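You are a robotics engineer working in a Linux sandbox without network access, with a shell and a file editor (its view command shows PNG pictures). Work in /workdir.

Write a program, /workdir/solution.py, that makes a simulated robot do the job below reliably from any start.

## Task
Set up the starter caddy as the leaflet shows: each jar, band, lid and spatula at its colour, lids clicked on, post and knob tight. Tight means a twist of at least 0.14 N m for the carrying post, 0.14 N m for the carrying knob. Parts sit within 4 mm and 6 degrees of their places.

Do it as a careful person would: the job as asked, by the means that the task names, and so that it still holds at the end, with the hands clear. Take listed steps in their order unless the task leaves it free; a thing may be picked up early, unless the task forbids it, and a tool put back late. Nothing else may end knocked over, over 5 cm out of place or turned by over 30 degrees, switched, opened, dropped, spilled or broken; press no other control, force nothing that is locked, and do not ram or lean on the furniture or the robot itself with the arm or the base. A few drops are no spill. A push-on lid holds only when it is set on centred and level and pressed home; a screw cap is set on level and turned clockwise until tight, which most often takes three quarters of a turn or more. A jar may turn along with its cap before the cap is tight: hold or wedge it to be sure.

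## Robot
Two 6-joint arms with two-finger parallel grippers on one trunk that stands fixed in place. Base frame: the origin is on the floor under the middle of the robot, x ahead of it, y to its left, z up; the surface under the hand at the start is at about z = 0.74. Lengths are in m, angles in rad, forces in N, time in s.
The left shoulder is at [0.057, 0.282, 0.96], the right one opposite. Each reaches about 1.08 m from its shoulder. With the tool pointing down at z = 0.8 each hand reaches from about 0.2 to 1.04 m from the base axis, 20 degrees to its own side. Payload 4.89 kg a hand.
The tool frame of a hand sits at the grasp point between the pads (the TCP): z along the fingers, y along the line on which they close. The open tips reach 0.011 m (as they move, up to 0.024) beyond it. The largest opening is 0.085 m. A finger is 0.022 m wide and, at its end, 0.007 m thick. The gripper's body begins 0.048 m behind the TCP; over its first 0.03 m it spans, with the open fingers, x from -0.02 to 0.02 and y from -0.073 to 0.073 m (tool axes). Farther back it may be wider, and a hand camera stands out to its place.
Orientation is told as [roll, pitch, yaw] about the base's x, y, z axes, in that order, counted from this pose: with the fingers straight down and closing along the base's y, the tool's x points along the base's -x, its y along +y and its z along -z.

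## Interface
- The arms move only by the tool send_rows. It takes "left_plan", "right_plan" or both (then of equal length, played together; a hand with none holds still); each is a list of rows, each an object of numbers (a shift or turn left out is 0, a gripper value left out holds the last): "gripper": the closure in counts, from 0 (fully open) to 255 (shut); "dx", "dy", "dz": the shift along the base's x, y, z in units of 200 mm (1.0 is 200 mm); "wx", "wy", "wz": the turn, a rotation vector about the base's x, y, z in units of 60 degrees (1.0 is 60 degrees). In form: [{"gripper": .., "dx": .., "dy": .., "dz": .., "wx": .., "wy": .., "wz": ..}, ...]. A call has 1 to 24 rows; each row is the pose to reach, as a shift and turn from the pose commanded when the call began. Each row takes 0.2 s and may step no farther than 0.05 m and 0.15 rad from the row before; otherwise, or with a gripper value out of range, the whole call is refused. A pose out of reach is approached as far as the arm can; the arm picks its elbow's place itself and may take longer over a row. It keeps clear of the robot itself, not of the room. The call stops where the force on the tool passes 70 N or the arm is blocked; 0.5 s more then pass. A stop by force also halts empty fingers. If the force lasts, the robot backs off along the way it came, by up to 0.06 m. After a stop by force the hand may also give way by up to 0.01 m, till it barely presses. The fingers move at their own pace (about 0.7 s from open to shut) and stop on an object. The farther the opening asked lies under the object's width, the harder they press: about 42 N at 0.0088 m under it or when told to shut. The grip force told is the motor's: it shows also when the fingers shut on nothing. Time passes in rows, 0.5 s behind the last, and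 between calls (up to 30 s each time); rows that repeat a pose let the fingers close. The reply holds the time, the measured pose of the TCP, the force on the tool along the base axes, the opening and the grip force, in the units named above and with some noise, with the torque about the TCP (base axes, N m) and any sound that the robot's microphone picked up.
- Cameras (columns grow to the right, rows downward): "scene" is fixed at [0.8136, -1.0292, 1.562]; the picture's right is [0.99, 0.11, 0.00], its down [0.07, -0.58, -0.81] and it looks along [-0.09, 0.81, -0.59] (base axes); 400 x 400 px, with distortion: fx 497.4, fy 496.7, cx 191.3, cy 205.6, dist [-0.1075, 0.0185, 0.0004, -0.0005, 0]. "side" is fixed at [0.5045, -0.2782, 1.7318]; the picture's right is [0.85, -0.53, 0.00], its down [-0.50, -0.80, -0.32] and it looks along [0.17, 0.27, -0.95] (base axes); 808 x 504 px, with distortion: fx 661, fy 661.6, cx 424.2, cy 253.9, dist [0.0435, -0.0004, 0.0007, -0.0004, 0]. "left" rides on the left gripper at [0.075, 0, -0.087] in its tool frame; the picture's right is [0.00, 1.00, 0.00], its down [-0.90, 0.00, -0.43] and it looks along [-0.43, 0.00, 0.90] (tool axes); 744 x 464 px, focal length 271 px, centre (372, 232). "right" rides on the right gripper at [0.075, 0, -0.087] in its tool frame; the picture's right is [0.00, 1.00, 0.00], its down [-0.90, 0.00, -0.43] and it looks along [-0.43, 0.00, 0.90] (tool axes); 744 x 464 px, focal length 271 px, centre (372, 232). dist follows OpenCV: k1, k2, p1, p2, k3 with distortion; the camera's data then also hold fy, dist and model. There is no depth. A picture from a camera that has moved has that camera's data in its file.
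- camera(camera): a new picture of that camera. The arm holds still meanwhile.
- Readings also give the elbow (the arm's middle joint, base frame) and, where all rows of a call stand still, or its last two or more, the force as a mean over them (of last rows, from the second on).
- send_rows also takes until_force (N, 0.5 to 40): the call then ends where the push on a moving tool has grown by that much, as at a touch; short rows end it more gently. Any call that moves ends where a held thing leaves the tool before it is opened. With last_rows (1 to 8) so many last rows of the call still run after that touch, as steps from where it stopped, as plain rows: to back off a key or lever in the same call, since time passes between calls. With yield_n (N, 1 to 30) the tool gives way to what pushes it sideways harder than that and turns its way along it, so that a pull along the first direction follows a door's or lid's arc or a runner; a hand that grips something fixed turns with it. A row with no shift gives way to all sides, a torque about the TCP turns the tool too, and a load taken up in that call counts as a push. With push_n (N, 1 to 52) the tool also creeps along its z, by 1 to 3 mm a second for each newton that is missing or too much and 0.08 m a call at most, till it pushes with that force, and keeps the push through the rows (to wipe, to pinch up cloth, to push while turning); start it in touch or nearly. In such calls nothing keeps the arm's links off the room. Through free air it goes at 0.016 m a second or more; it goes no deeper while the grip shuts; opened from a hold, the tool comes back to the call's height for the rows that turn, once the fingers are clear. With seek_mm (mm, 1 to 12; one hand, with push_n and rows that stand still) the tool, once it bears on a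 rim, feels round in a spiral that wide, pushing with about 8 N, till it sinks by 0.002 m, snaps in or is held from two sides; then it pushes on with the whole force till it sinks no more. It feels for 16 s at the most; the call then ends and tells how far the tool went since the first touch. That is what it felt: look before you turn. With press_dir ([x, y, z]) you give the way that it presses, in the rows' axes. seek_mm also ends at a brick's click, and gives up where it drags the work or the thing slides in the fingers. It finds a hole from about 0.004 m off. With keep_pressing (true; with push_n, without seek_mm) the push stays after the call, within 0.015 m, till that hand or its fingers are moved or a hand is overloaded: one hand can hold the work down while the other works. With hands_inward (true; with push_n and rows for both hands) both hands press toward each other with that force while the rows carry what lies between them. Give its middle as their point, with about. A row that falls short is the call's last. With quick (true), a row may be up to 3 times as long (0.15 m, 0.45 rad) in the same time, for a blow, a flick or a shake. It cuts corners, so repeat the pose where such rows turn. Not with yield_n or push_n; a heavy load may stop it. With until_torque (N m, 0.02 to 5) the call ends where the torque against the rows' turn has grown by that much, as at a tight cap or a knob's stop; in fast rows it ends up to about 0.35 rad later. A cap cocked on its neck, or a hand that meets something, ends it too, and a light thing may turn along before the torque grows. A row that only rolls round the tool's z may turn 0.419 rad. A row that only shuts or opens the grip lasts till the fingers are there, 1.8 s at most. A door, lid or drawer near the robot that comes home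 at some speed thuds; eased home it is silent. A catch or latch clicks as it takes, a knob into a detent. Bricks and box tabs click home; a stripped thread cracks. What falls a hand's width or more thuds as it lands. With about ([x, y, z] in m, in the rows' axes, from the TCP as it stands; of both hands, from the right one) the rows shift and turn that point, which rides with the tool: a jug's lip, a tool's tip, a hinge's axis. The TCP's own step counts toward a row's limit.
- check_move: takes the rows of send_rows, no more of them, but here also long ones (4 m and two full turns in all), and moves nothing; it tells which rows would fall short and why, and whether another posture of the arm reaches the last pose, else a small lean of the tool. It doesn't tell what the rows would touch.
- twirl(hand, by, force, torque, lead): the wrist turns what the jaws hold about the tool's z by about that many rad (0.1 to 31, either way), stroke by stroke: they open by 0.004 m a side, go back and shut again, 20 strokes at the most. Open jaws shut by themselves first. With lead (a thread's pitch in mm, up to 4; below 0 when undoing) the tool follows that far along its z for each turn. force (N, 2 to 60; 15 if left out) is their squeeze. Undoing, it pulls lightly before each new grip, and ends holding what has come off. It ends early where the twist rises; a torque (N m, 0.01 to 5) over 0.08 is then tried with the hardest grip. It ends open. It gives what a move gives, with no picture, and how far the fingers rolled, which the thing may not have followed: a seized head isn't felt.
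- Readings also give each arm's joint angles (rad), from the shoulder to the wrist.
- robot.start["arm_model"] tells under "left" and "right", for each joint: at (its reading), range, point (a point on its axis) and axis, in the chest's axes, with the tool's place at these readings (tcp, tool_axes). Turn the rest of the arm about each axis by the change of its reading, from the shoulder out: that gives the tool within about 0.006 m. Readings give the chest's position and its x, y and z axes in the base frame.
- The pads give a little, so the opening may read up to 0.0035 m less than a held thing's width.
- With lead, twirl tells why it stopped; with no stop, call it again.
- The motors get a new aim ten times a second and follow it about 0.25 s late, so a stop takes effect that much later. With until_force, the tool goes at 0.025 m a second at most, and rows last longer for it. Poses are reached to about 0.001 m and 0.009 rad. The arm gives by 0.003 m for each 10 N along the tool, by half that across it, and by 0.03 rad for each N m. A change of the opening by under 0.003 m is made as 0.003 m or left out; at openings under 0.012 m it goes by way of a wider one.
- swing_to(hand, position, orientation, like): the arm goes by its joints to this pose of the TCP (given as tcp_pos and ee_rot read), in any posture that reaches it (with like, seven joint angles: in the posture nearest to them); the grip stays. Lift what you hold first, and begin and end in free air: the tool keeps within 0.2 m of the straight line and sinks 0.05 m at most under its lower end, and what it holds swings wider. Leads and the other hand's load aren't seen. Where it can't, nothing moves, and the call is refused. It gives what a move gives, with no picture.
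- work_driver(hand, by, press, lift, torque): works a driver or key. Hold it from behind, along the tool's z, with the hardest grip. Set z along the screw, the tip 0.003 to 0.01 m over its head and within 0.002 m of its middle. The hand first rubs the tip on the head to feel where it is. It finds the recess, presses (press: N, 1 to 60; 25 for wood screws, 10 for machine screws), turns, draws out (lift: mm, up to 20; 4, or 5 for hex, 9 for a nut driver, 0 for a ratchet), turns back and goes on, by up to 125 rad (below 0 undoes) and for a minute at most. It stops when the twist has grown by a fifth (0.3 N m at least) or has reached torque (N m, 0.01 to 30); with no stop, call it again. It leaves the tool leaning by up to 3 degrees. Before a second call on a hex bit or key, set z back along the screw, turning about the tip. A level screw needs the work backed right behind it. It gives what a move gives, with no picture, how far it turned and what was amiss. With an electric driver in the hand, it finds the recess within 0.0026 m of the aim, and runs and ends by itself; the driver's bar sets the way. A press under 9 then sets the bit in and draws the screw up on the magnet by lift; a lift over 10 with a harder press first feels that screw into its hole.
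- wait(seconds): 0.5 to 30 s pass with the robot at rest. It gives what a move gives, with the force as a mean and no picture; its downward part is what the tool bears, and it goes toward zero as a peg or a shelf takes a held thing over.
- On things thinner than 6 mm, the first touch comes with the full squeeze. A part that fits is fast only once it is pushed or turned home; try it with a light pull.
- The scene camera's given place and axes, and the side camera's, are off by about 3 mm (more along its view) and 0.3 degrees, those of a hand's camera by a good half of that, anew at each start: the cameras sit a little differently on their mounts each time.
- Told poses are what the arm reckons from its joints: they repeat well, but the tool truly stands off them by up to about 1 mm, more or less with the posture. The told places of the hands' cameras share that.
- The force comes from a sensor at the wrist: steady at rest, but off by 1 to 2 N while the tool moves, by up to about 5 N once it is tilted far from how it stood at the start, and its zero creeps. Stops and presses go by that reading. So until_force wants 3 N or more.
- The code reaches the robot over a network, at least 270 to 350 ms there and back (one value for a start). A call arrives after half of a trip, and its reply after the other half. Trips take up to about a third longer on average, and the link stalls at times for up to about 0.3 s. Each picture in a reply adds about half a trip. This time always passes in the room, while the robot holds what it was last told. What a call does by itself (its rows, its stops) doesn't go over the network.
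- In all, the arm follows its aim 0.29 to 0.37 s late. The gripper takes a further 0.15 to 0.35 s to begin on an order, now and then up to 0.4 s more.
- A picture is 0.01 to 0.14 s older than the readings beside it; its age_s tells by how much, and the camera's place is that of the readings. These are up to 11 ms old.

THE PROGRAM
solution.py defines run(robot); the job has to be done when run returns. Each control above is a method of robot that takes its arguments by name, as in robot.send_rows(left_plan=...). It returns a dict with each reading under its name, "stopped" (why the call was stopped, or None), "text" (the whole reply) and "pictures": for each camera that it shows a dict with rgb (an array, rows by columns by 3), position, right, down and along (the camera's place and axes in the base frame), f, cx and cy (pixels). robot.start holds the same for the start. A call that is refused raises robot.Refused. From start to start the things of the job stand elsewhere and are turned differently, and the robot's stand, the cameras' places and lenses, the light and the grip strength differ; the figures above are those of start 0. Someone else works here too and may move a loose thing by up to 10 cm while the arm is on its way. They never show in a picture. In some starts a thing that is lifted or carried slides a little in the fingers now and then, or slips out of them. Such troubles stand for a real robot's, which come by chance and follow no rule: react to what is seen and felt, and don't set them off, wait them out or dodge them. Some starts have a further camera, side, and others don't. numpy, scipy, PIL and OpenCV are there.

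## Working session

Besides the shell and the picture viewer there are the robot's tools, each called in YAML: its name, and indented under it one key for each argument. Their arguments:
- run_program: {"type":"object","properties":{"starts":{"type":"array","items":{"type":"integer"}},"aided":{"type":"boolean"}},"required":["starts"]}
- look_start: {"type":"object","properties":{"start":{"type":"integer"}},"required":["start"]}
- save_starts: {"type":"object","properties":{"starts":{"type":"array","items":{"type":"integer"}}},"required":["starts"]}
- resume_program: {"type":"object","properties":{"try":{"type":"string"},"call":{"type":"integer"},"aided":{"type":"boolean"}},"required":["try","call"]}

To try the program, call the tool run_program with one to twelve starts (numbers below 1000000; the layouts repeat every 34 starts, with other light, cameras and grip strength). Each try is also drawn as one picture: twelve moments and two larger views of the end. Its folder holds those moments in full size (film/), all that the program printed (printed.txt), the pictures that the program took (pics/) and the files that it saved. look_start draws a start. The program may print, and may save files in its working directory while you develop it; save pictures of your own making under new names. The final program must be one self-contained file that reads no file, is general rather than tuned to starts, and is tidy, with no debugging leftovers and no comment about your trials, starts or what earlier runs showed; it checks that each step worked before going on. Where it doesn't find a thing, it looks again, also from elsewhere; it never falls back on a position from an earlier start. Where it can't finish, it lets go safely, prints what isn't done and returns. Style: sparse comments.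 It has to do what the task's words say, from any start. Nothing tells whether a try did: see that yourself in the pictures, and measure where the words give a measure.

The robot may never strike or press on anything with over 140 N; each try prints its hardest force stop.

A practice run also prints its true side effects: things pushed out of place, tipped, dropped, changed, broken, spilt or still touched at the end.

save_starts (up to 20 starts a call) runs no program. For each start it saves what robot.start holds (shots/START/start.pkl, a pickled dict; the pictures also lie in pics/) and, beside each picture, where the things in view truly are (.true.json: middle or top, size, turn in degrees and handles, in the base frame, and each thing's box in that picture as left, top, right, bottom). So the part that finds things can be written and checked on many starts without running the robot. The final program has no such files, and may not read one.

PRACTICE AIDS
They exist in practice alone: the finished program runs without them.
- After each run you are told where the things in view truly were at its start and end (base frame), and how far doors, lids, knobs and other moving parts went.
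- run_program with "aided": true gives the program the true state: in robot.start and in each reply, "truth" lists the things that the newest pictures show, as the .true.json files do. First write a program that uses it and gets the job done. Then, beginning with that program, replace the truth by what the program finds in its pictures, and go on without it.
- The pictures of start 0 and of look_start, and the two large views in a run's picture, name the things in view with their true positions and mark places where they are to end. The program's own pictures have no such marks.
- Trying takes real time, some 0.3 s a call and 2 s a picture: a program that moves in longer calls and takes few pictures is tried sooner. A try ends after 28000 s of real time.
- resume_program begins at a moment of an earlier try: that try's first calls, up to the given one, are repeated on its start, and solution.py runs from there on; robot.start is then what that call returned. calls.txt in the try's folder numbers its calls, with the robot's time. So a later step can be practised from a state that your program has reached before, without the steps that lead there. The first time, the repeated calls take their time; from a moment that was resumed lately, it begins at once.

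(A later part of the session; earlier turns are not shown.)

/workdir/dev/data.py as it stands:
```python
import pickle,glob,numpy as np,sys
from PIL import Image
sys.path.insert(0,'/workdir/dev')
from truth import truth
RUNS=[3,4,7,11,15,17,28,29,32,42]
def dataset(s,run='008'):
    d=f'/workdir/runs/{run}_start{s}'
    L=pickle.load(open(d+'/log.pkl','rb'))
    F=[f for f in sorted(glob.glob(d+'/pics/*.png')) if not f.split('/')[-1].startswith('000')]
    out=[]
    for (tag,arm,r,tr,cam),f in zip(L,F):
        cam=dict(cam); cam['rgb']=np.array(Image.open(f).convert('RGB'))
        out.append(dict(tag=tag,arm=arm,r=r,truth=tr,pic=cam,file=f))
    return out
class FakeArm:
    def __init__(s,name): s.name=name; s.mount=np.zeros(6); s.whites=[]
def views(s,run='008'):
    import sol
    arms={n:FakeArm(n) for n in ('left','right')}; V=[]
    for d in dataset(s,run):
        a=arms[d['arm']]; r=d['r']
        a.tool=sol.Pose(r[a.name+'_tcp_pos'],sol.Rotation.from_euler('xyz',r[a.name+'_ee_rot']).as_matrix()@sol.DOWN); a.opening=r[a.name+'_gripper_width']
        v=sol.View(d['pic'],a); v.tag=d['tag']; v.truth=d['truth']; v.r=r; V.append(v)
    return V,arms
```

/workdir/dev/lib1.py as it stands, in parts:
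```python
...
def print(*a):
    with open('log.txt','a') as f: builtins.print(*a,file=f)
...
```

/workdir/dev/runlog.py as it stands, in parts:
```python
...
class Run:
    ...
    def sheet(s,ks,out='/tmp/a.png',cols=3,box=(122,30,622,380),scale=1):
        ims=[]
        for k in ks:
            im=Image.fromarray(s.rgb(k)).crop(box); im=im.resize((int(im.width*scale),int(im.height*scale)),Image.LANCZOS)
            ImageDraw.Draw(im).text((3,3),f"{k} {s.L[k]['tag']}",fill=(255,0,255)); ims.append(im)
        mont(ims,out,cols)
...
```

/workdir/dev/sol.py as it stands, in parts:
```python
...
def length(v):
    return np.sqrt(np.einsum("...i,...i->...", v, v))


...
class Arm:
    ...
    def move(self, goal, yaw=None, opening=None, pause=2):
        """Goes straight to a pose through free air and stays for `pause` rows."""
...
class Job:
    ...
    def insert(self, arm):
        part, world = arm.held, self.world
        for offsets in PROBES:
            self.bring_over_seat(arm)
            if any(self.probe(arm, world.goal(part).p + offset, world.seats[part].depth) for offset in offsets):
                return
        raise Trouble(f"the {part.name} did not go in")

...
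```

```bash
cd /workdir && cat > /tmp/t10.py <<'E'
import sys;sys.path.insert(0,'/workdir/dev')
from holdstat import *
r=Run('013_start38')
for k in range(96,104):
    e=r.L[k]; T=e['truth']; b=[t for t in T if 'base' in t['name']]; sp=[(t['centre'],t['yaw']) for t in T if 'spatula' in t['name'] and t['centre'][0]>.73]
    print(k,e['tag'],e['arm'],round(e['time']),np.round(e['tool'][0],3),np.round(e['tool'][1][:,2],2),b and (b[0]['centre'],b[0]['yaw']),sp)
r.sheet(range(97,103),box=(0,0,744,464),cols=2)
E
python /tmp/t10.py; ls runs/013_start38/film; sed -n '505,546p' runs/013_start38/calls.txt | tr '\n' ';'
```

```text
96 over pen right 1218 [0.707 0.05  0.901] [-0.  0. -1.] ([0.661, 0.01, 0.76], -48.0) [([0.761, -0.039, 0.812], -48.0)]
97 done pen right 1234 [0.706 0.05  0.929] [-0.  0. -1.] ([0.661, 0.01, 0.76], -48.0) [([0.761, -0.039, 0.812], -48.0)]
98 sight thermometer right 1245 [ 0.83  -0.004  0.819] [-0.25  0.42 -0.87] ([0.661, 0.01, 0.76], -48.0) [([0.761, -0.039, 0.812], -48.0)]
99 sight2 thermometer right 1247 [ 0.792 -0.014  0.827] [-0.26  0.42 -0.87] ([0.652, 0.007, 0.76], -52.0) [([0.744, -0.048, 0.812], -63.0)]
100 lifted thermometer right 1256 [0.817 0.017 0.785] [-0.24  0.42 -0.87] ([0.652, 0.007, 0.76], -52.0) [([0.744, -0.048, 0.812], -63.0)]
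101 over thermometer right 1270 [ 0.604 -0.03   0.896] [ 0.77 -0.2  -0.61] ([0.652, 0.007, 0.76], -52.0) [([0.744, -0.048, 0.812], -63.0)]
102 over thermometer right 1273 [ 0.592 -0.029  0.897] [ 0.77 -0.2  -0.6 ] ([0.652, 0.007, 0.76], -52.0) [([0.744, -0.048, 0.812], -63.0)]
103 done thermometer right 1289 [ 0.55  -0.018  0.896] [ 0.77 -0.2  -0.6 ] ([0.652, 0.007, 0.76], -52.0) [([0.744, -0.048, 0.812], -63.0)]
00_0s.png
01_28s.png
02_75s.png
03_105s.png
04_133s.png
05_235s.png
06_427s.png
07_531s.png
08_663s.png
09_817s.png
10_1064s.png
11_1294s.png
505 1209.9 s send_rows;506 1210.2 s camera;507 1213.0 s send_rows;508 1216.1 s send_rows;509 1218.4 s send_rows;510 1218.7 s camera;511 1220.4 s send_rows;512 1221.7 s send_rows;513 1223.0 s send_rows;514 1227.3 s send_rows;515 1230.7 s send_rows;516 1232.3 s send_rows;517 1234.4 s send_rows;518 1234.7 s camera;519 1237.9 s send_rows;520 1242.7 s send_rows;521 1244.8 s send_rows;522 1245.1 s camera;523 1246.8 s send_rows;524 1247.1 s camera;525 1248.5 s send_rows;526 1251.6 s send_rows;527 1253.0 s send_rows;528 1254.5 s send_rows;529 1255.8 s send_rows;530 1256.2 s camera;531 1260.3 s send_rows;532 1264.0 s send_rows;533 1267.6 s send_rows;534 1270.3 s send_rows;535 1270.6 s camera;536 1272.6 s send_rows;537 1272.9 s camera;538 1274.5 s send_rows;539 1275.9 s send_rows;540 1277.2 s send_rows;541 1281.5 s send_rows;542 1284.5 s send_rows;543 1286.5 s send_rows;544 1288.6 s send_rows;545 1288.9 s camera;546 1293.5 s send_rows;
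```

View /tmp/a.png

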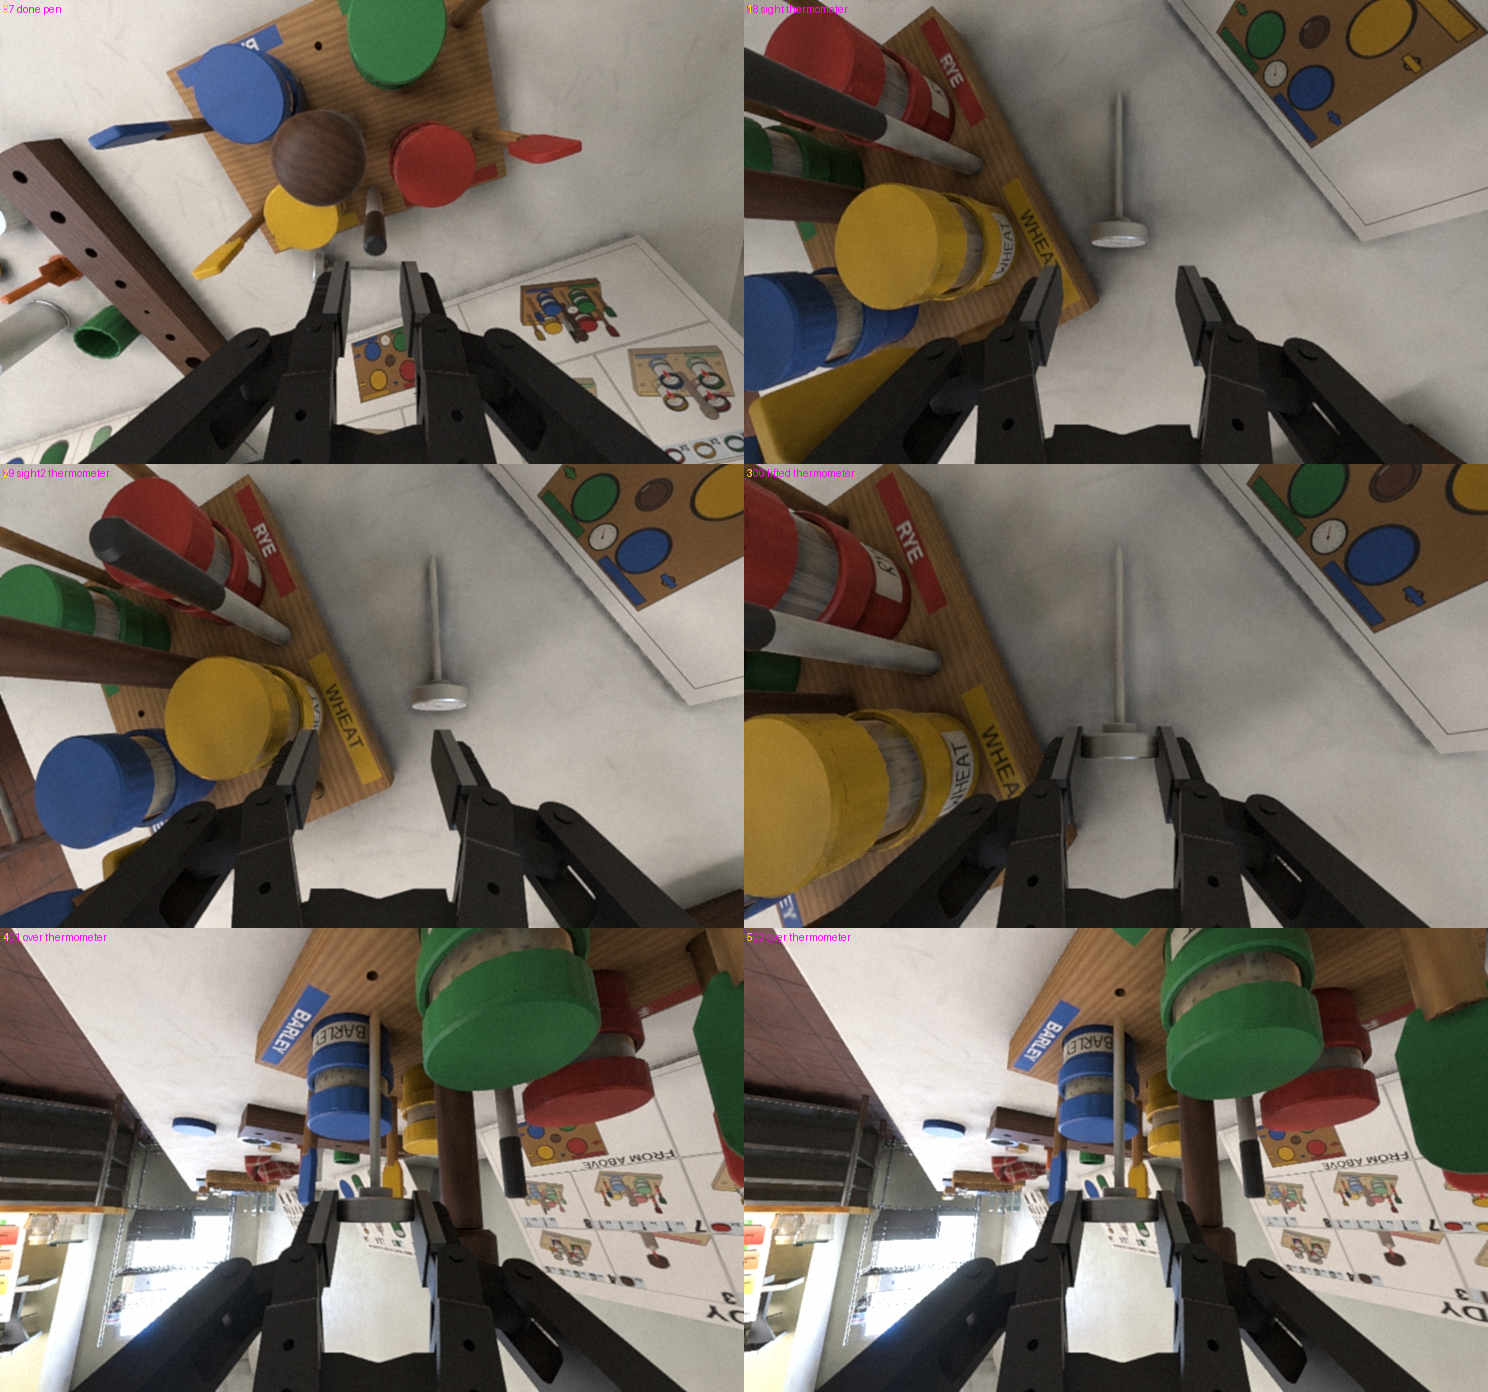

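```bash
cd /workdir
cat > /tmp/t11.py <<'E'
import sys;sys.path.insert(0,'/workdir/dev')
from runlog import *
for name,nm,c in (('013_start61','spelt',(0.439,0.237)),('013_start66','spelt',(0.627,0.14)),('013_start65','band',(0.841,-0.108))):
    r=Run(name); o=[]
    for k,e in enumerate(r.L[:42]):
        T=[t['centre'][:2] for t in e['truth'] or [] if nm in t['name'] and length(np.array(t['centre'][:2])-c)<0.075]
        if T and k>12: o.append(f"{k}:{e['tag'][:14]}{T[0] if length(np.array(T[0])-c)>.003 else '='}")
    print(name,' '.join(o[-9:]))
E
python /tmp/t11.py; grep -h "^base" runs/01[23]*/log.txt | tr '\n' ';'; grep -h "^found" runs/01[23]*/log.txt | awk '{k=$(NF-1); if(!(k in m)||$NF<m[k])m[k]=$NF} END{for(k in m)print k,m[k]}' | tr '\n' ';'
```

```text
013_start61 22:over knob= 23:done knob= 24:sight blue jar= 25:lifted blue ja= 26:over blue jar= 27:done blue jar= 28:sight green ja[0.504, 0.25] 29:sight green ja[0.504, 0.25] 30:lifted green j[0.504, 0.25]
013_start66 22:stand knob= 23:done knob= 24:sight blue jar= 25:lifted blue ja= 26:over blue jar= 27:done blue jar= 28:sight green ja[0.58, 0.175] 29:sight green ja[0.58, 0.175] 30:lifted green j[0.579, 0.174]
013_start65 33:lifted yellow = 34:over yellow ja= 35:done yellow ja= 36:sight red jar= 37:lifted red jar= 38:over red jar= 39:done red jar= 40:sight blue ban[0.855, -0.055] 41:sight blue ban[0.855, -0.055]
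base 0.6 leaflets 2;base 0.53 leaflets 2;base 0.55 leaflets 2;base 0.58 leaflets 2;base 0.44 leaflets 2;base 0.49 leaflets 2;base 0.54 leaflets 2;base 0.55 leaflets 2;base 0.47 leaflets 2;base 0.44 leaflets 2;base 0.58 leaflets 2;base 0.6 leaflets 2;base 0.52 leaflets 2;base 0.56 leaflets 2;base 0.49 leaflets 2;jar 0.54;spatula 0.75;lid 0.49;pen 0.71;knob 0.92;band 0.5;post 0.7;
```

```bash
cd /workdir && ls && wc -l src/*.py && cat src/10_base.py src/20_view.py
```

```text
build.py
dev
pics
runs
shots
solution.py
src
start0
  183 src/10_base.py
  113 src/20_view.py
  197 src/25_outline.py
  137 src/30_parts.py
  154 src/35_find.py
  118 src/40_world.py
  202 src/50_arm.py
   94 src/60_grasp.py
  301 src/70_job.py
   40 src/90_debug.py
   27 src/91_exp.py
 1566 total
"""Sets up the starter caddy: post, knob, jars, bands, lids, spatulas, pen and thermometer."""
import copy
import functools
import itertools
import math

import cv2
import numpy as np
from scipy.spatial.transform import Rotation

MM = 0.001
DEG = math.pi / 180
X, Y, Z = np.eye(3)
DOWN = np.diag([-1.0, 1.0, -1.0])
TABLE = 0.74
COLOURS = ("blue", "green", "yellow", "red")


class Trouble(Exception):
    """A step did not go as planned."""


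# ---------------------------------------------------------------- geometry

def vec(*values):
    return np.array(values, float)


def length(v):
    return np.sqrt(np.einsum("...i,...i->...", v, v))


def unit(v):
    return v / (length(v)[..., None] + 1e-12)


def dot(a, b):
    return np.einsum("...i,...i->...", a, b)


def turn(vector):
    return Rotation.from_rotvec(vector).as_matrix()


def turn_between(a, b):
    return Rotation.from_matrix(b @ np.swapaxes(a, -1, -2)).as_rotvec()


def spin(angle):
    return turn(np.multiply.outer(angle, Z))


def pointing(yaw, lean=0.0):
    """Tool axes: fingers down, leaning by `lean` toward the heading `yaw`."""
    return spin(yaw) @ turn(np.multiply.outer(-lean, Y)) @ DOWN


def align(a, b):
    """The shortest rotation that takes direction a to direction b."""
    axis = np.cross(a, b)
    return turn(unit(axis) * math.atan2(length(axis), dot(a, b)))


def heading(v):
    return np.arctan2(v[..., 1], v[..., 0])


def wrap(angle):
    return (angle + math.pi) % (2 * math.pi) - math.pi


def ramp(value, low, high):
    return np.clip((value - low) / (high - low), 0, 1)


class Pose:
    """A place and axes, or a stack of them."""

    def __init__(self, p, R=np.eye(3)):
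        self.p, self.R = np.array(p, float), np.array(R, float)

    def __matmul__(self, other):
        return Pose(self.p + np.einsum("...ij,...j->...i", self.R, other.p), self.R @ other.R)

    def __getitem__(self, index):
        shape = np.broadcast_shapes(self.p.shape[:-1], self.R.shape[:-2])
        return Pose(np.broadcast_to(self.p, shape + (3,))[index], np.broadcast_to(self.R, shape + (3, 3))[index])

    def inverse(self):
        back = np.swapaxes(self.R, -1, -2)
        return Pose(-np.einsum("...ij,...j->...i", back, self.p), back)

    def apply(self, points):
        points = np.asarray(points, float)
        if points.ndim == 1:
            return self.p + self.R @ points
        return self.p[..., None, :] + points @ np.swapaxes(self.R, -1, -2)

    def shifted(self, by):
        return Pose(self.p + by, self.R)

    def nudged(self, six):
        return self @ Pose(six[:3], turn(six[3:]))

    @staticmethod
    def stack(poses):
        return Pose([q.p for q in poses], [q.R for q in poses])


def adjust(residuals, spread, start, scale, rounds=3):
    """Robust least squares for parameters that are expected within `spread` of zero."""
    x = np.array(start, float)
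    free = np.flatnonzero(spread)
    prior = 1 / spread[free] ** 2
    for _ in range(rounds):
        r = residuals(x)
        J = np.stack([(residuals(x + 1e-5 * np.eye(len(x))[k]) - r) / 1e-5 for k in free], 1)
        weight = 1 / (1 + (r / scale) ** 2) ** 2 / max(scale, 0.7) ** 2
        x[free] -= np.linalg.solve(J.T * weight @ J + np.diag(prior), J.T * weight @ r + prior * x[free])
    return x


# ---------------------------------------------------------------- the robot's body

def tip_reach(opening):
    return math.sqrt(0.05715 ** 2 - (opening / 2 - 0.0049) ** 2) - 0.032


def finger_spheres(opening):
    """Rows of x, y, z, radius in the tool frame; the pads come first."""
    half, tip = opening / 2, tip_reach(opening)
    rows = [(x, half + 0.0035, tip - back, 0.0042) for x in (-0.0075, 0, 0.0075) for back in (0.004, 0.012, 0.022, 0.033)]
    links = [((half + 0.008, tip - 0.024, 0.006), (half + 0.021, tip - 0.046, 0.011), 0.005),
             ((half + 0.021, tip - 0.046, 0.011), (0.060, -0.088, 0.012), 0.002),
             ((half + 0.007, tip - 0.047, 0.007), (0.013, -0.085, 0.008), 0.012)]
    for first, last, wide in links:
        rows += [(x, *row) for row in np.linspace(first, last, 4) for x in (-wide, wide)]
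    rows = np.array(rows)
    return np.stack([rows, rows * (1, -1, 1, 1)], 1).reshape(-1, 4)


PADS = 24
PALM = np.array([(0, y, -0.068, 0.020) for y in (-0.02, 0, 0.02)]
                + [(0.024 * math.cos(a), 0.024 * math.sin(a), -0.093, 0.015) for a in np.arange(8) * math.pi / 4])
WRIST = np.array([(0, 0, -0.12, 0.04), (0, 0, -0.15, 0.04), (0, 0, -0.18, 0.043), (0, 0, -0.21, 0.05),
                  (0.082, 0, -0.098, 0.02), (0.058, 0, -0.11, 0.018)]
                 + [(-0.044, y, z, 0.017) for y in (-0.01, 0.01) for z in (-0.092, -0.114)])


def hand_spheres(opening):
    return np.vstack([finger_spheres(opening), PALM, WRIST])


class Links:
    """Closed-form kinematics of one arm, with the elbow up."""
    UPPER, FORE, OFFSET, WRIST, HAND = 0.425, 0.392, 0.134, 0.1, 0.242
    RADII = vec(0.062, 0.06, 0.062, 0.06, 0.06, 0.05, 0.05, 0.05, 0.055)

    def __init__(self, start, name):
        self.side = 1 if name == "left" else -1
        self.shoulder = np.array(start["chest position"]) + start["arm_model"][name]["point"][0]

    def solve(self, tool):
        """Spare reach, wrist roll, wrist bend and the centres of spheres along the arm."""
        along = tool.R[..., 2]
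        centre = tool.p - self.HAND * along
        offset = centre - self.shoulder
        pan = heading(offset) + self.side * np.arcsin(np.minimum(1, self.OFFSET / length(offset[..., :2])))
        across = spin(pan)[..., 1]
        along = np.broadcast_to(along, across.shape)
        axis = unit(np.cross(along, across))
        roll = np.arctan2(dot(np.cross(axis, -tool.R[..., 0]), along), dot(axis, -tool.R[..., 0]))
        knuckle = centre - self.WRIST * axis
        wrist = knuckle + self.side * self.OFFSET * across
        line = wrist - self.shoulder
        span = length(line)
        foot = np.minimum((span ** 2 + self.UPPER ** 2 - self.FORE ** 2) / (2 * span), self.UPPER)
        elbow = (self.shoulder + unit(line) * foot[..., None]
                 + np.cross(unit(line), across) * np.sqrt(self.UPPER ** 2 - foot ** 2)[..., None])
        spheres = [centre, centre - 0.04 * axis, knuckle, (knuckle + wrist) / 2, wrist]
        spheres += [wrist + (elbow - wrist) * share for share in (0.15, 0.3, 0.45, 0.65)]
        bend = np.maximum(np.abs(np.arcsin(dot(along, across))), -np.arcsin(axis[..., 2]))
        return self.UPPER + self.FORE - span, roll, bend, np.stack(spheres, -2)


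# ---------------------------------------------------------------- pictures

def camera_pose(picture):
    u, _, v = np.linalg.svd(np.array([picture[k] for k in ("right", "down", "along")], float).T)
    return Pose(picture["position"], u @ v)


class View:
    """One picture of a hand camera, with soft masks for the colours of the kit."""

    def __init__(self, picture, arm):
        self.arm, self.tool, self.opening, self.told = arm, arm.tool, arm.opening, camera_pose(picture)
        self.f, self.centre = picture["f"], vec(picture["cx"], picture["cy"]) - 0.5
        self.rgb = picture["rgb"]
        self.size = np.array(self.rgb.shape[1::-1])
        self.free = np.ones(self.rgb.shape[:2], np.uint8)
        self._blank_fingers()
        self.image = (cv2.GaussianBlur(self.rgb.astype(np.float32), (0, 0), 0.6) + 4)
        white = self._white()
        self.image /= white
        self.masks = self._masks()
        self.linear = cv2.GaussianBlur(((self.rgb.astype(np.float32) + 10) / (white + 6)) ** 2.3, (0, 0), 0.6)

    @property
    def pose(self):
        return self.told.nudged(self.arm.mount)

    def _blank_fingers(self):
        fingers = finger_spheres(self.opening)
        groups = [fingers[side::2][a:b] for side in (0, 1) for a, b in ((0, 12), (12, 20), (20, 28), (28, 36))]
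        for group in groups + [PALM]:
            corners = group[:, None, :3] + np.vstack([np.eye(3), -np.eye(3)]) * group[:, None, 3:] * 1.25
            self.blank(self.pose.inverse().apply(self.tool.apply(corners.reshape(-1, 3))))
        self.free = cv2.erode(self.free, np.ones((5, 5), np.uint8), borderValue=0)

    def without(self, things):
        """The same picture with these things blanked out."""
        view = copy.copy(self)
        view.free = self.free.copy()
        for thing in things:
            for corners in thing.corners(3 * MM):
                local = self.pose.inverse().apply(thing.pose.apply(corners))
                if local[:, 2].max() > 0.02:
                    view.blank(local)
        return view

    def blank(self, local):
        if local[:, 2].min() < 0.01:
            front, behind = local[local[:, 2] >= 0.01, None], local[local[:, 2] < 0.01]
            cuts = front + (behind - front) * ((0.01 - front[..., 2:]) / (behind - front)[..., 2:])
            local = np.vstack([front[:, 0], cuts.reshape(-1, 3)])
        pixels = self.centre + self.f * local[:, :2] / local[:, 2:]
        cv2.fillConvexPoly(self.free, cv2.convexHull(np.round(pixels).astype(np.int32)), 0)

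    def _white(self):
        pixels = self.image[::5, ::5][self.free[::5, ::5] > 0]
        plain = pixels[(np.ptp(pixels, axis=1) < 0.3 * pixels.max(1)) & (pixels.max(1) < 255)]
        if len(plain) > 500:
            light = plain.sum(1)
            self.arm.whites.append(np.median(plain[light >= np.percentile(light, 60)], 0))
        return np.median(self.arm.whites or [(190, 190, 190)], 0).astype(np.float32)

    def _masks(self):
        r, g, b = np.log(self.image).transpose(2, 0, 1)
        x, y = (r - g) / 2 ** 0.5, (r + g - 2 * b) / 6 ** 0.5
        hue, vivid, light = np.degrees(np.arctan2(y, x)) % 360, np.hypot(x, y), self.image.max(2)

        def near(middle, inner, outer):
            return ramp(np.abs(hue - middle), outer, inner)

        masks = {"red": near(32, 10, 16) * ramp(vivid, 0.42, 0.58),
                 "yellow": near(83, 8, 12) * ramp(vivid, 0.48, 0.68),
                 "green": near(165, 22, 35) * ramp(vivid, 0.17, 0.3),
                 "blue": near(245, 14, 24) * ramp(vivid, 0.25, 0.42),
                 "wood": near(65, 6, 11) * ramp(vivid, 0.2, 0.32) * ramp(vivid, 0.85, 0.68) * ramp(light, 0.3, 0.5),
                 "brown": near(44, 22, 34) * ramp(vivid, 0.05, 0.11) * ramp(vivid, 0.8, 0.65) * ramp(light, 0.8, 0.62),
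                 "dough": near(72, 14, 24) * ramp(vivid, 0.03, 0.08) * ramp(vivid, 0.5, 0.38) * ramp(light, 0.4, 0.55),
                 "plain": ramp(vivid, 0.24, 0.14) * ramp(light, 0.35, 0.55),
                 "dark": ramp(light, 0.55, 0.38)}
        grey = ramp(vivid, 0.3, 0.2) * ramp(light, 0.2, 0.3)
        fine = cv2.GaussianBlur(np.abs(cv2.GaussianBlur(g, (0, 0), 0.7) - cv2.GaussianBlur(g, (0, 0), 2.0)), (0, 0), 1.2)
        masks["metal"] = ramp(fine, 0.006, 0.022) * grey * ramp(cv2.blur(masks["plain"], (13, 13)), 0.55, 0.8)
        masks["bare"] = masks["plain"] * ramp(fine, 0.035, 0.01)
        return {name: (mask * 255).astype(np.uint8) for name, mask in masks.items()}

    def project(self, points, pose=None):
        pose = pose or self.pose
        local = (points - pose.p) @ pose.R
        return self.centre + self.f * local[..., :2] / np.maximum(local[..., 2:], 1e-4)

    def rays(self, pixels):
        flat = (pixels - self.centre) / self.f
        return unit(np.concatenate([flat, np.ones_like(flat[..., :1])], -1)) @ self.pose.R.T

    def on_level(self, pixels, height):
        rays, eye = self.rays(pixels), self.pose.p
        return eye + rays * ((height - eye[2]) / np.minimum(rays[..., 2:], -1e-3))

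    def cells(self, pixels):
        index = np.clip(pixels + 0.5, 0, self.size - 1).astype(np.int32)
        return index[..., 1], index[..., 0]

    def mask_at(self, name, pixels):
        return self.masks[name][self.cells(pixels)] / np.float32(255)

    def open_at(self, pixels):
        return self.free[self.cells(pixels)] > 0

    def sample(self, pixels):
        pixels = pixels.astype(np.float32)
        return cv2.remap(self.linear, pixels[..., 0], pixels[..., 1], cv2.INTER_CUBIC, borderMode=cv2.BORDER_REPLICATE)
```

```bash
cd /workdir && cat src/25_outline.py src/30_parts.py
```

```text
# ---------------------------------------------------------------- outlines
# A tracer takes the eye in a thing's own frame and gives points on an edge, the edge's direction,
# the way outward and a weight for each point.

def spaced(count):
    return (np.arange(count) + 0.5) / count * 2 - 1


def radial(angle):
    return np.stack([np.cos(angle), np.sin(angle), np.zeros_like(angle)], -1)


def tangent_angle(eye, radius):
    return np.arccos(np.minimum(1, radius / length(eye[:, None, :2])))


def ring(radius, height, part="all", at=(0, 0), count=16, span=1.0):
    """A circle; of a cylinder's "foot" or "top" only the arc that lies on its silhouette."""
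    centre = vec(*at, height)

    def trace(eye):
        eye = eye - centre
        middle, half = heading(eye)[:, None], np.full((len(eye), 1), math.pi)
        if part != "all":
            near = (eye[:, None, 2] > 0) == (part == "foot")
            half = np.where(near, tangent_angle(eye, radius), math.pi - tangent_angle(eye, radius))
            middle = np.where(near, middle, middle + math.pi)
        out = radial(middle + half * span * spaced(count))
        return centre + radius * out, np.cross(Z, out), out, np.minimum(1, half) * np.ones(count)
    return trace


def sides(radius, low, high, count=6):
    heights = np.tile((low + high + (high - low) * spaced(count)) / 2, 2)

    def trace(eye):
        half = tangent_angle(eye, radius)
        out = radial(heading(eye)[:, None] + half * np.repeat((-1, 1), count))
        return radius * out + heights[:, None] * Z, Z + 0 * out, out, np.minimum(1, half) * np.ones(2 * count)
    return trace


def barrel(profile, count=24):
    """The silhouette of a convex solid of revolution with (radius, height) rows."""
    radii, heights = np.array(profile).T
    angles = math.pi * spaced(count)[:, None]

    def trace(eye):
        points = heights.mean() * Z
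        sight = unit(points - eye)[:, None]
        first = unit(np.cross(sight, Z + 1e-3 * X))
        out = first * np.cos(angles) + np.cross(sight, first) * np.sin(angles)
        for _ in range(2):
            best = np.argmax(length(out[..., None, :2]) * radii + out[..., 2:] * heights, -1)
            points = radial(heading(out)) * radii[best][..., None] + heights[best][..., None] * Z
            sight = unit(points - eye[:, None])
            out = unit(out - sight * dot(out, sight)[..., None])
        return points, np.cross(out, sight), out, np.ones(out.shape[:2])
    return trace


def block(low, high, counts, flat=False, span=0.8):
    """The silhouette of a box, with `counts` points on the edges along x, y and z; `flat` for a printed patch."""
    middle, half = (vec(*low) + high) / 2, (vec(*high) - low) / 2
    rows = []
    for axis in range(3):
        along, first, second = np.roll(np.eye(3), -axis, 0)
        for a, b in itertools.product((-1, 1), repeat=2):
            if not flat or a * first[2] + b * second[2] > 0:
                rows += [(middle + half * (along * t * span + a * first + b * second), along, a * first, b * second)
                         for t in spaced(counts[axis])]
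    points, along, first, second = np.array(rows).transpose(1, 0, 2)

    def trace(eye):
        back = eye[:, None] - points
        shown = ((dot(back, first) > 0) != (dot(back, second) > 0)) | flat
        out = (first + second) * (1, 1, not flat)
        return points + 0 * back, along + 0 * back, out + 0 * back, shown * (1.0 if flat else 2.0)
    return trace


def spots(*points):
    points = np.array(points, float)
    return lambda eye: (points + 0 * eye[:, None], *np.zeros((2, len(eye), len(points), 3)),
                        np.ones((len(eye), len(points))))


def on_axis(low, high, count=5):
    return spots(*np.linspace(low, high, count)[:, None] * Z)


class Outline:
    """Edges with one colour inside and, if given, another outside; the same colour twice marks a filled area."""

    def __init__(self, tracers, inside, outside=None, weight=1.0):
        self.tracers, self.inside, self.outside, self.weight = tracers, inside, outside, weight

    def edges(self, poses, eye):
        local = np.atleast_2d(poses.inverse().apply(eye))
        points, along, out, weight = (np.concatenate(a, 1) for a in zip(*(trace(local) for trace in self.tracers)))
        normal = unit(np.cross(along, points - local[:, None]))
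        normal *= np.sign(dot(normal, out))[..., None]
        return poses.apply(points), normal @ np.swapaxes(poses.R, -1, -2), weight

    def contrast(self, view, inner, outer):
        if self.inside is None and self.outside is None:
            first, second = view.linear[view.cells(inner)], view.linear[view.cells(outer)]
            return ramp(length(first - second) / length(first + second), 0.03, 0.15)
        first = view.mask_at(self.inside, inner) if self.inside else 1 - view.mask_at(self.outside, inner)
        return first * (view.mask_at(self.outside, outer) if self.outside else 1 - view.mask_at(self.inside, outer))


def likeness(outlines, poses, views, gap=2.5 * MM):
    """How well the pictures agree with a thing at each of the poses, from 0 to 1."""
    score = 0
    for outline in outlines:
        total, seen = 0.02, 0.15
        for view in views if outline.weight else ():
            points, normal, weight = outline.edges(poses, view.pose.p)
            inner, outer = view.project(points - gap * normal), view.project(points + gap * normal)
            weight = weight * view.open_at(inner) * view.open_at(outer)
            total = total + (weight * outline.contrast(view, inner, outer)).mean(1)
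            seen = seen + weight.mean(1)
        score = score + outline.weight * np.log(total / seen)
    return np.exp(score / sum(outline.weight for outline in outlines))


class Marks:
    """Edges found in one picture within `reach` pixels of where a thing's outlines should lie."""

    def __init__(self, outlines, pose, view, reach, hidden=None):
        self.view, self.expected = view, 0
        found = [np.zeros((0, 7))]
        for outline in outlines:
            if outline.inside is None or outline.inside != outline.outside:
                points, normal, weight = (a[0] for a in outline.edges(pose, view.pose.p))
                keep = (weight > 0.3) & view.open_at(view.project(points))
                if hidden and keep.any():
                    keep[keep] = ~hidden(points[keep], view)
                if keep.any():
                    self.expected += keep.sum()
                    found.append(self._search(outline, points[keep], normal[keep], reach))
        found = np.vstack(found)
        self.points, self.pixels, self.across = pose.inverse().apply(found[:, :3]), found[:, 3:5], found[:, 5:]

    def _search(self, outline, points, normal, reach):
        view = self.view
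        centres, across = view.project(points), unit((normal @ view.pose.R)[:, :2])
        steps = np.arange(-reach - 1.5, reach + 1.6, 0.5)
        line = centres[:, None] + across[:, None] * steps[:, None]
        beside = (across[:, ::-1] * (1, -1))[:, None]
        colour = sum(view.sample(line + k * beside) for k in (-1, 0, 1)) / 3
        strength = length(colour[:, 3:] - colour[:, :-3]) / np.sqrt(np.abs(colour.mean((1, 2)))[:, None] + 0.01)
        steps, line = (steps[3:] + steps[:-3])[1:-1] / 2, (line[:, 3:] + line[:, :-3])[:, 1:-1] / 2
        before, middle, after = strength[:, :-2], strength[:, 1:-1], strength[:, 2:]
        gate = np.maximum(*(outline.contrast(view, line - k * across[:, None], line + k * across[:, None])
                            for k in (1.3, 2.5)))
        good = (middle >= before) & (middle > after) & (middle > 0.05) & (gate > 0.25) & view.open_at(line)
        merit = good * middle * gate / (1 + (steps / reach) ** 2)
        rows = np.flatnonzero(merit.max(1) > 0)
        best = rows, merit[rows].argmax(1)
        offset = steps[best[1]] + 0.25 * (after - before)[best] / (2 * middle - before - after)[best]
        return np.hstack([points[rows], centres[rows] + across[rows] * offset[:, None], across[rows]])

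    def residuals(self, pose, camera=None):
        return dot(self.view.project(pose.apply(self.points), camera) - self.pixels, self.across)


def fit(outlines, pose, views, spread, hidden=None, pivot=None, reaches=(5, 3, 2)):
    """Moves a pose onto the edges in the pictures, by about `spread` in the axes of `pivot`.

    Also gives the share of the outline that was found."""
    pivot, local = (pivot, pivot.inverse() @ pose) if pivot else (pose, Pose(np.zeros(3)))
    x, cameras = np.zeros(6), [view.pose for view in views]

    def residuals(y):
        moved = pivot.nudged(y) @ local
        return np.concatenate([np.zeros(0)] + [m.residuals(moved, camera) for m, camera in zip(marks, cameras)])

    for reach in reaches:
        marks = [Marks(outlines, pivot.nudged(x) @ local, view, reach, hidden) for view in views]
        x = adjust(residuals, spread, x, reach / 3)
    return pivot.nudged(x) @ local, (np.abs(residuals(x)) < 1).sum() / max(12, sum(m.expected for m in marks))


def calibrate(arm, outlines, pose, views):
    """Finds how a hand's camera really sits on its mount, from pictures of the base taken all round."""
    spread = vec(0.02, 0.02, 0, 0, 0, 0.1, 0.002, 0.002, 0.002, 0.004, 0.004, 0.004)
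    x = np.concatenate([np.zeros(6), arm.mount])
    for reach in (8, 6, 3, 2, 2):
        marks = [Marks(outlines, pose.nudged(x[:6]), view, reach) for view in views]
        x = adjust(lambda y: np.concatenate([m.residuals(pose.nudged(y[:6]), m.view.told.nudged(y[6:])) for m in marks]),
                   spread, x, reach / 3)
        arm.mount = x[6:]
    return pose.nudged(x[:6])


# ---------------------------------------------------------------- the kit
# Each thing has its origin at its foot and z along its axis.

BASE_TOP, FLOOR_OF_WELLS, FLOOR_OF_HOLES, RACK_TOP = 0.028, 0.01, 0.006, 0.032
CORNERS = {"blue": vec(1, -1), "green": vec(-1, -1), "yellow": vec(1, 1), "red": vec(-1, 1)}
WELL, SPATULA_HOLE, PEN_HOLE, THERMOMETER_HOLE = vec(0.05, 0.042), vec(0.103, 0.042), vec(0, 0.062), vec(0, -0.062)
KNOB_PROFILE = np.array([(16.9, 2.8), (17, 21), (16.6, 22.5), (14.8, 25.3), (12.7, 28.1), (6, 31.5)]) * MM
LEAN_OF_LEAFLETS = 30 * DEG


class Part:
    """A thing with its looks, its solid form as (radius or half sizes, low, high) rows, and its last known pose."""

    def __init__(self, kind, colour, solids, outlines, clue=None):
        self.kind, self.colour, self.solids, self.outlines, self.clue = kind, colour, solids, outlines, clue
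        self.name = f"{colour} {kind}" if colour else kind
        self.height = max(high for _, _, high in solids)
        self.radius = max(np.max(size) for size, _, _ in solids)
        self.extent = max(math.hypot(np.linalg.norm(size), max(-low, high)) for size, low, high in solids)
        self.pose = None

    def corners(self, margin):
        for size, low, high in self.solids:
            outline = (np.add(size, margin) * list(CORNERS.values()) if np.ndim(size)
                       else (size + margin) * radial(math.pi * spaced(12))[:, :2])
            yield np.array([(x, y, z) for x, y in outline for z in (low, high + margin / 2)])

    def spheres(self):
        rows = []
        for size, low, high in self.solids:
            wide = np.max(size)
            r = min(wide, 0.0055)
            circle = (wide - r) * radial(math.pi * spaced(1 if wide == r else 4 if wide < 0.012 else 10))
            rows += [(x, y, z, r) for z in np.linspace(low + r, high - r, 1 + int((high - low) / 0.014)) for x, y, _ in circle]
        return np.array(rows)

    def distance(self, points):
        local = (points - self.pose.p) @ self.pose.R
        best = np.inf
        for size, low, high in self.solids:
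            up = np.abs(local[..., 2] - (low + high) / 2) - (high - low) / 2
            if np.ndim(size):
                gaps = np.abs(local[..., :2]) - size
                out = length(np.maximum(gaps, 0)) + np.minimum(gaps.max(-1), 0)
            else:
                out = length(local[..., :2]) - size
            best = np.minimum(best, np.hypot(np.maximum(out, 0), np.maximum(up, 0)) + np.minimum(np.maximum(out, up), 0))
        return best


def cylinder(radius, low, high, count=12):
    return [ring(radius, low, "foot", count=count), ring(radius, high, "top", count=count), sides(radius, low, high, 2)]


def shaft_end(radius):
    return Outline([ring(radius, 0, "foot", count=6, span=0.6), sides(radius, 0.003, 0.025, 4)], None, weight=0)


def make_base():
    labels = [Outline([block((*np.minimum(s * (0.024, 0.0725), s * (0.112, 0.0855)), BASE_TOP),
                             (*np.maximum(s * (0.024, 0.0725), s * (0.112, 0.0855)), BASE_TOP), (8, 2, 0), flat=True)], colour)
              for colour, s in CORNERS.items()]
    wells = [ring(0.0272, BASE_TOP, at=s * WELL, count=20) for s in CORNERS.values()]
    holes = [ring(0.006, BASE_TOP, at=s * SPATULA_HOLE, count=10) for s in CORNERS.values()]
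    holes += [ring(0.007, BASE_TOP, at=PEN_HOLE, count=10), ring(0.003, BASE_TOP, at=THERMOMETER_HOLE, count=6)]
    rim = block((-0.12, -0.088, 0), (0.12, 0.088, BASE_TOP), (10, 8, 0), span=0.95)
    return Part("base", None, [((0.12, 0.088), 0, BASE_TOP), (0.004, 0, 0.04)],
                labels + [Outline([rim], None, "plain"), Outline(wells, None, weight=0), Outline(holes, None, weight=0)])


def make_rack():
    rim = block((-0.028, -0.152, 0), (0.028, 0.152, RACK_TOP), (4, 14, 1), span=0.9)
    return Part("rack", None, [((0.028, 0.152), 0, RACK_TOP)], [Outline([rim], "brown", "plain")])


def make_leaflet():
    discs = [Outline([ring(0.011, 0, at=(0.101, -0.1045) + s * (0.0195, 0.017), count=8)], colour) for colour, s in CORNERS.items()]
    return Part("leaflet", None, [((0.21, 0.1515), -0.17, 0)], discs)


def make_jar(colour):
    sleeve = [ring(0.0264, 0.0012, "foot"), sides(0.0262, 0.004, 0.036, 4)]
    return Part("jar", colour, [(0.02625, 0, 0.04), (0.024, 0.04, 0.078)],
                [Outline(sleeve, colour, weight=2), Outline([ring(0.0225, 0.0395, "foot", span=0.8)], None, colour),
                 Outline([on_axis(0.045, 0.06, 3)], "dough", "dough")], (colour, 0.012, 0.05))


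def make_band(colour):
    hole = [ring(0.0243, 0.0103, "foot", count=8, span=0.6), ring(0.0243, 0.0013, "top", count=8, span=0.6)]
    return Part("band", colour, [(0.029, 0, 0.012)],
                [Outline(cylinder(0.0291, 0.0012, 0.0106), colour), Outline(hole, None, colour)], (colour, 0.006, 0.05))


def make_lid(colour):
    return Part("lid", colour, [(0.0275, 0, 0.016)],
                [Outline(cylinder(0.0274, 0.0004, 0.015), colour, weight=2), Outline([on_axis(0.004, 0.012, 3)], colour, colour)],
                (colour, 0.008, 0.04))


def make_knob():
    return Part("knob", None, [(0.017, 0, 0.032)],
                [Outline([barrel(KNOB_PROFILE)], "brown", weight=2), Outline([on_axis(0.006, 0.024, 3)], "brown", "brown"),
                 Outline([barrel(KNOB_PROFILE)], "brown", "plain")], ("brown", 0.015, 0.025))


def make_post():
    return Part("post", None, [(0.011, 0, 0.124), (0.004, 0.124, 0.136)],
                [Outline([sides(0.0109, 0.035, 0.12, 12), ring(0.0109, 0.1236, "top", count=8)], "brown"), shaft_end(0.0109),
                 Outline([on_axis(0.04, 0.11)], "brown", "brown")], ("brown", 0.09, 0.015))


def make_spatula(colour):
    blade = [block((-0.0103, -0.0027, 0.102), (0.0103, 0.0027, 0.128), (0, 0, 6)),
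             block((-0.0077, -0.0027, 0.05), (0.0077, 0.0027, 0.131), (3, 0, 0))]
    return Part("spatula", colour, [(0.0055, 0, 0.096), ((0.011, 0.003), 0.09, 0.132)],
                [Outline(blade, colour, weight=0), Outline([sides(0.0055, 0.03, 0.088, 8)], None, weight=0), shaft_end(0.0055),
                 Outline([on_axis(0.1, 0.124)], colour, colour, 2), Outline([on_axis(0.04, 0.08)], "wood", "wood")],
                (colour, 0.112, 0.008))


def make_pen():
    return Part("pen", None, [(0.0065, 0, 0.084), (0.007, 0.084, 0.128)],
                [Outline([sides(0.007, 0.088, 0.122, 8), ring(0.007, 0.1263, "top", count=6)], "dark"), shaft_end(0.0065),
                 Outline([sides(0.0066, 0.03, 0.078, 8)], None, weight=0.5),
                 Outline([on_axis(0.09, 0.118)], "dark", "dark"), Outline([on_axis(0.04, 0.075)], "plain", "plain")],
                ("dark", 0.104, 0.008))


def make_thermometer():
    return Part("thermometer", None, [(0.0025, 0, 0.1), (0.018, 0.1, 0.11)],
                [Outline(cylinder(0.018, 0.1, 0.109), None, weight=2), Outline([sides(0.0023, 0.01, 0.088, 12)], None),
                 shaft_end(0.0023),
                 Outline([on_axis(0.008, 0.085, 8)], "metal", "metal"), Outline([on_axis(0.1, 0.108, 2)], "plain", "plain", 0.5),
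                 Outline([sides(0.011, 0.005, 0.08, 4)], "bare", "bare", 0.5)],
                ("metal", 0.05, 0.004))
```

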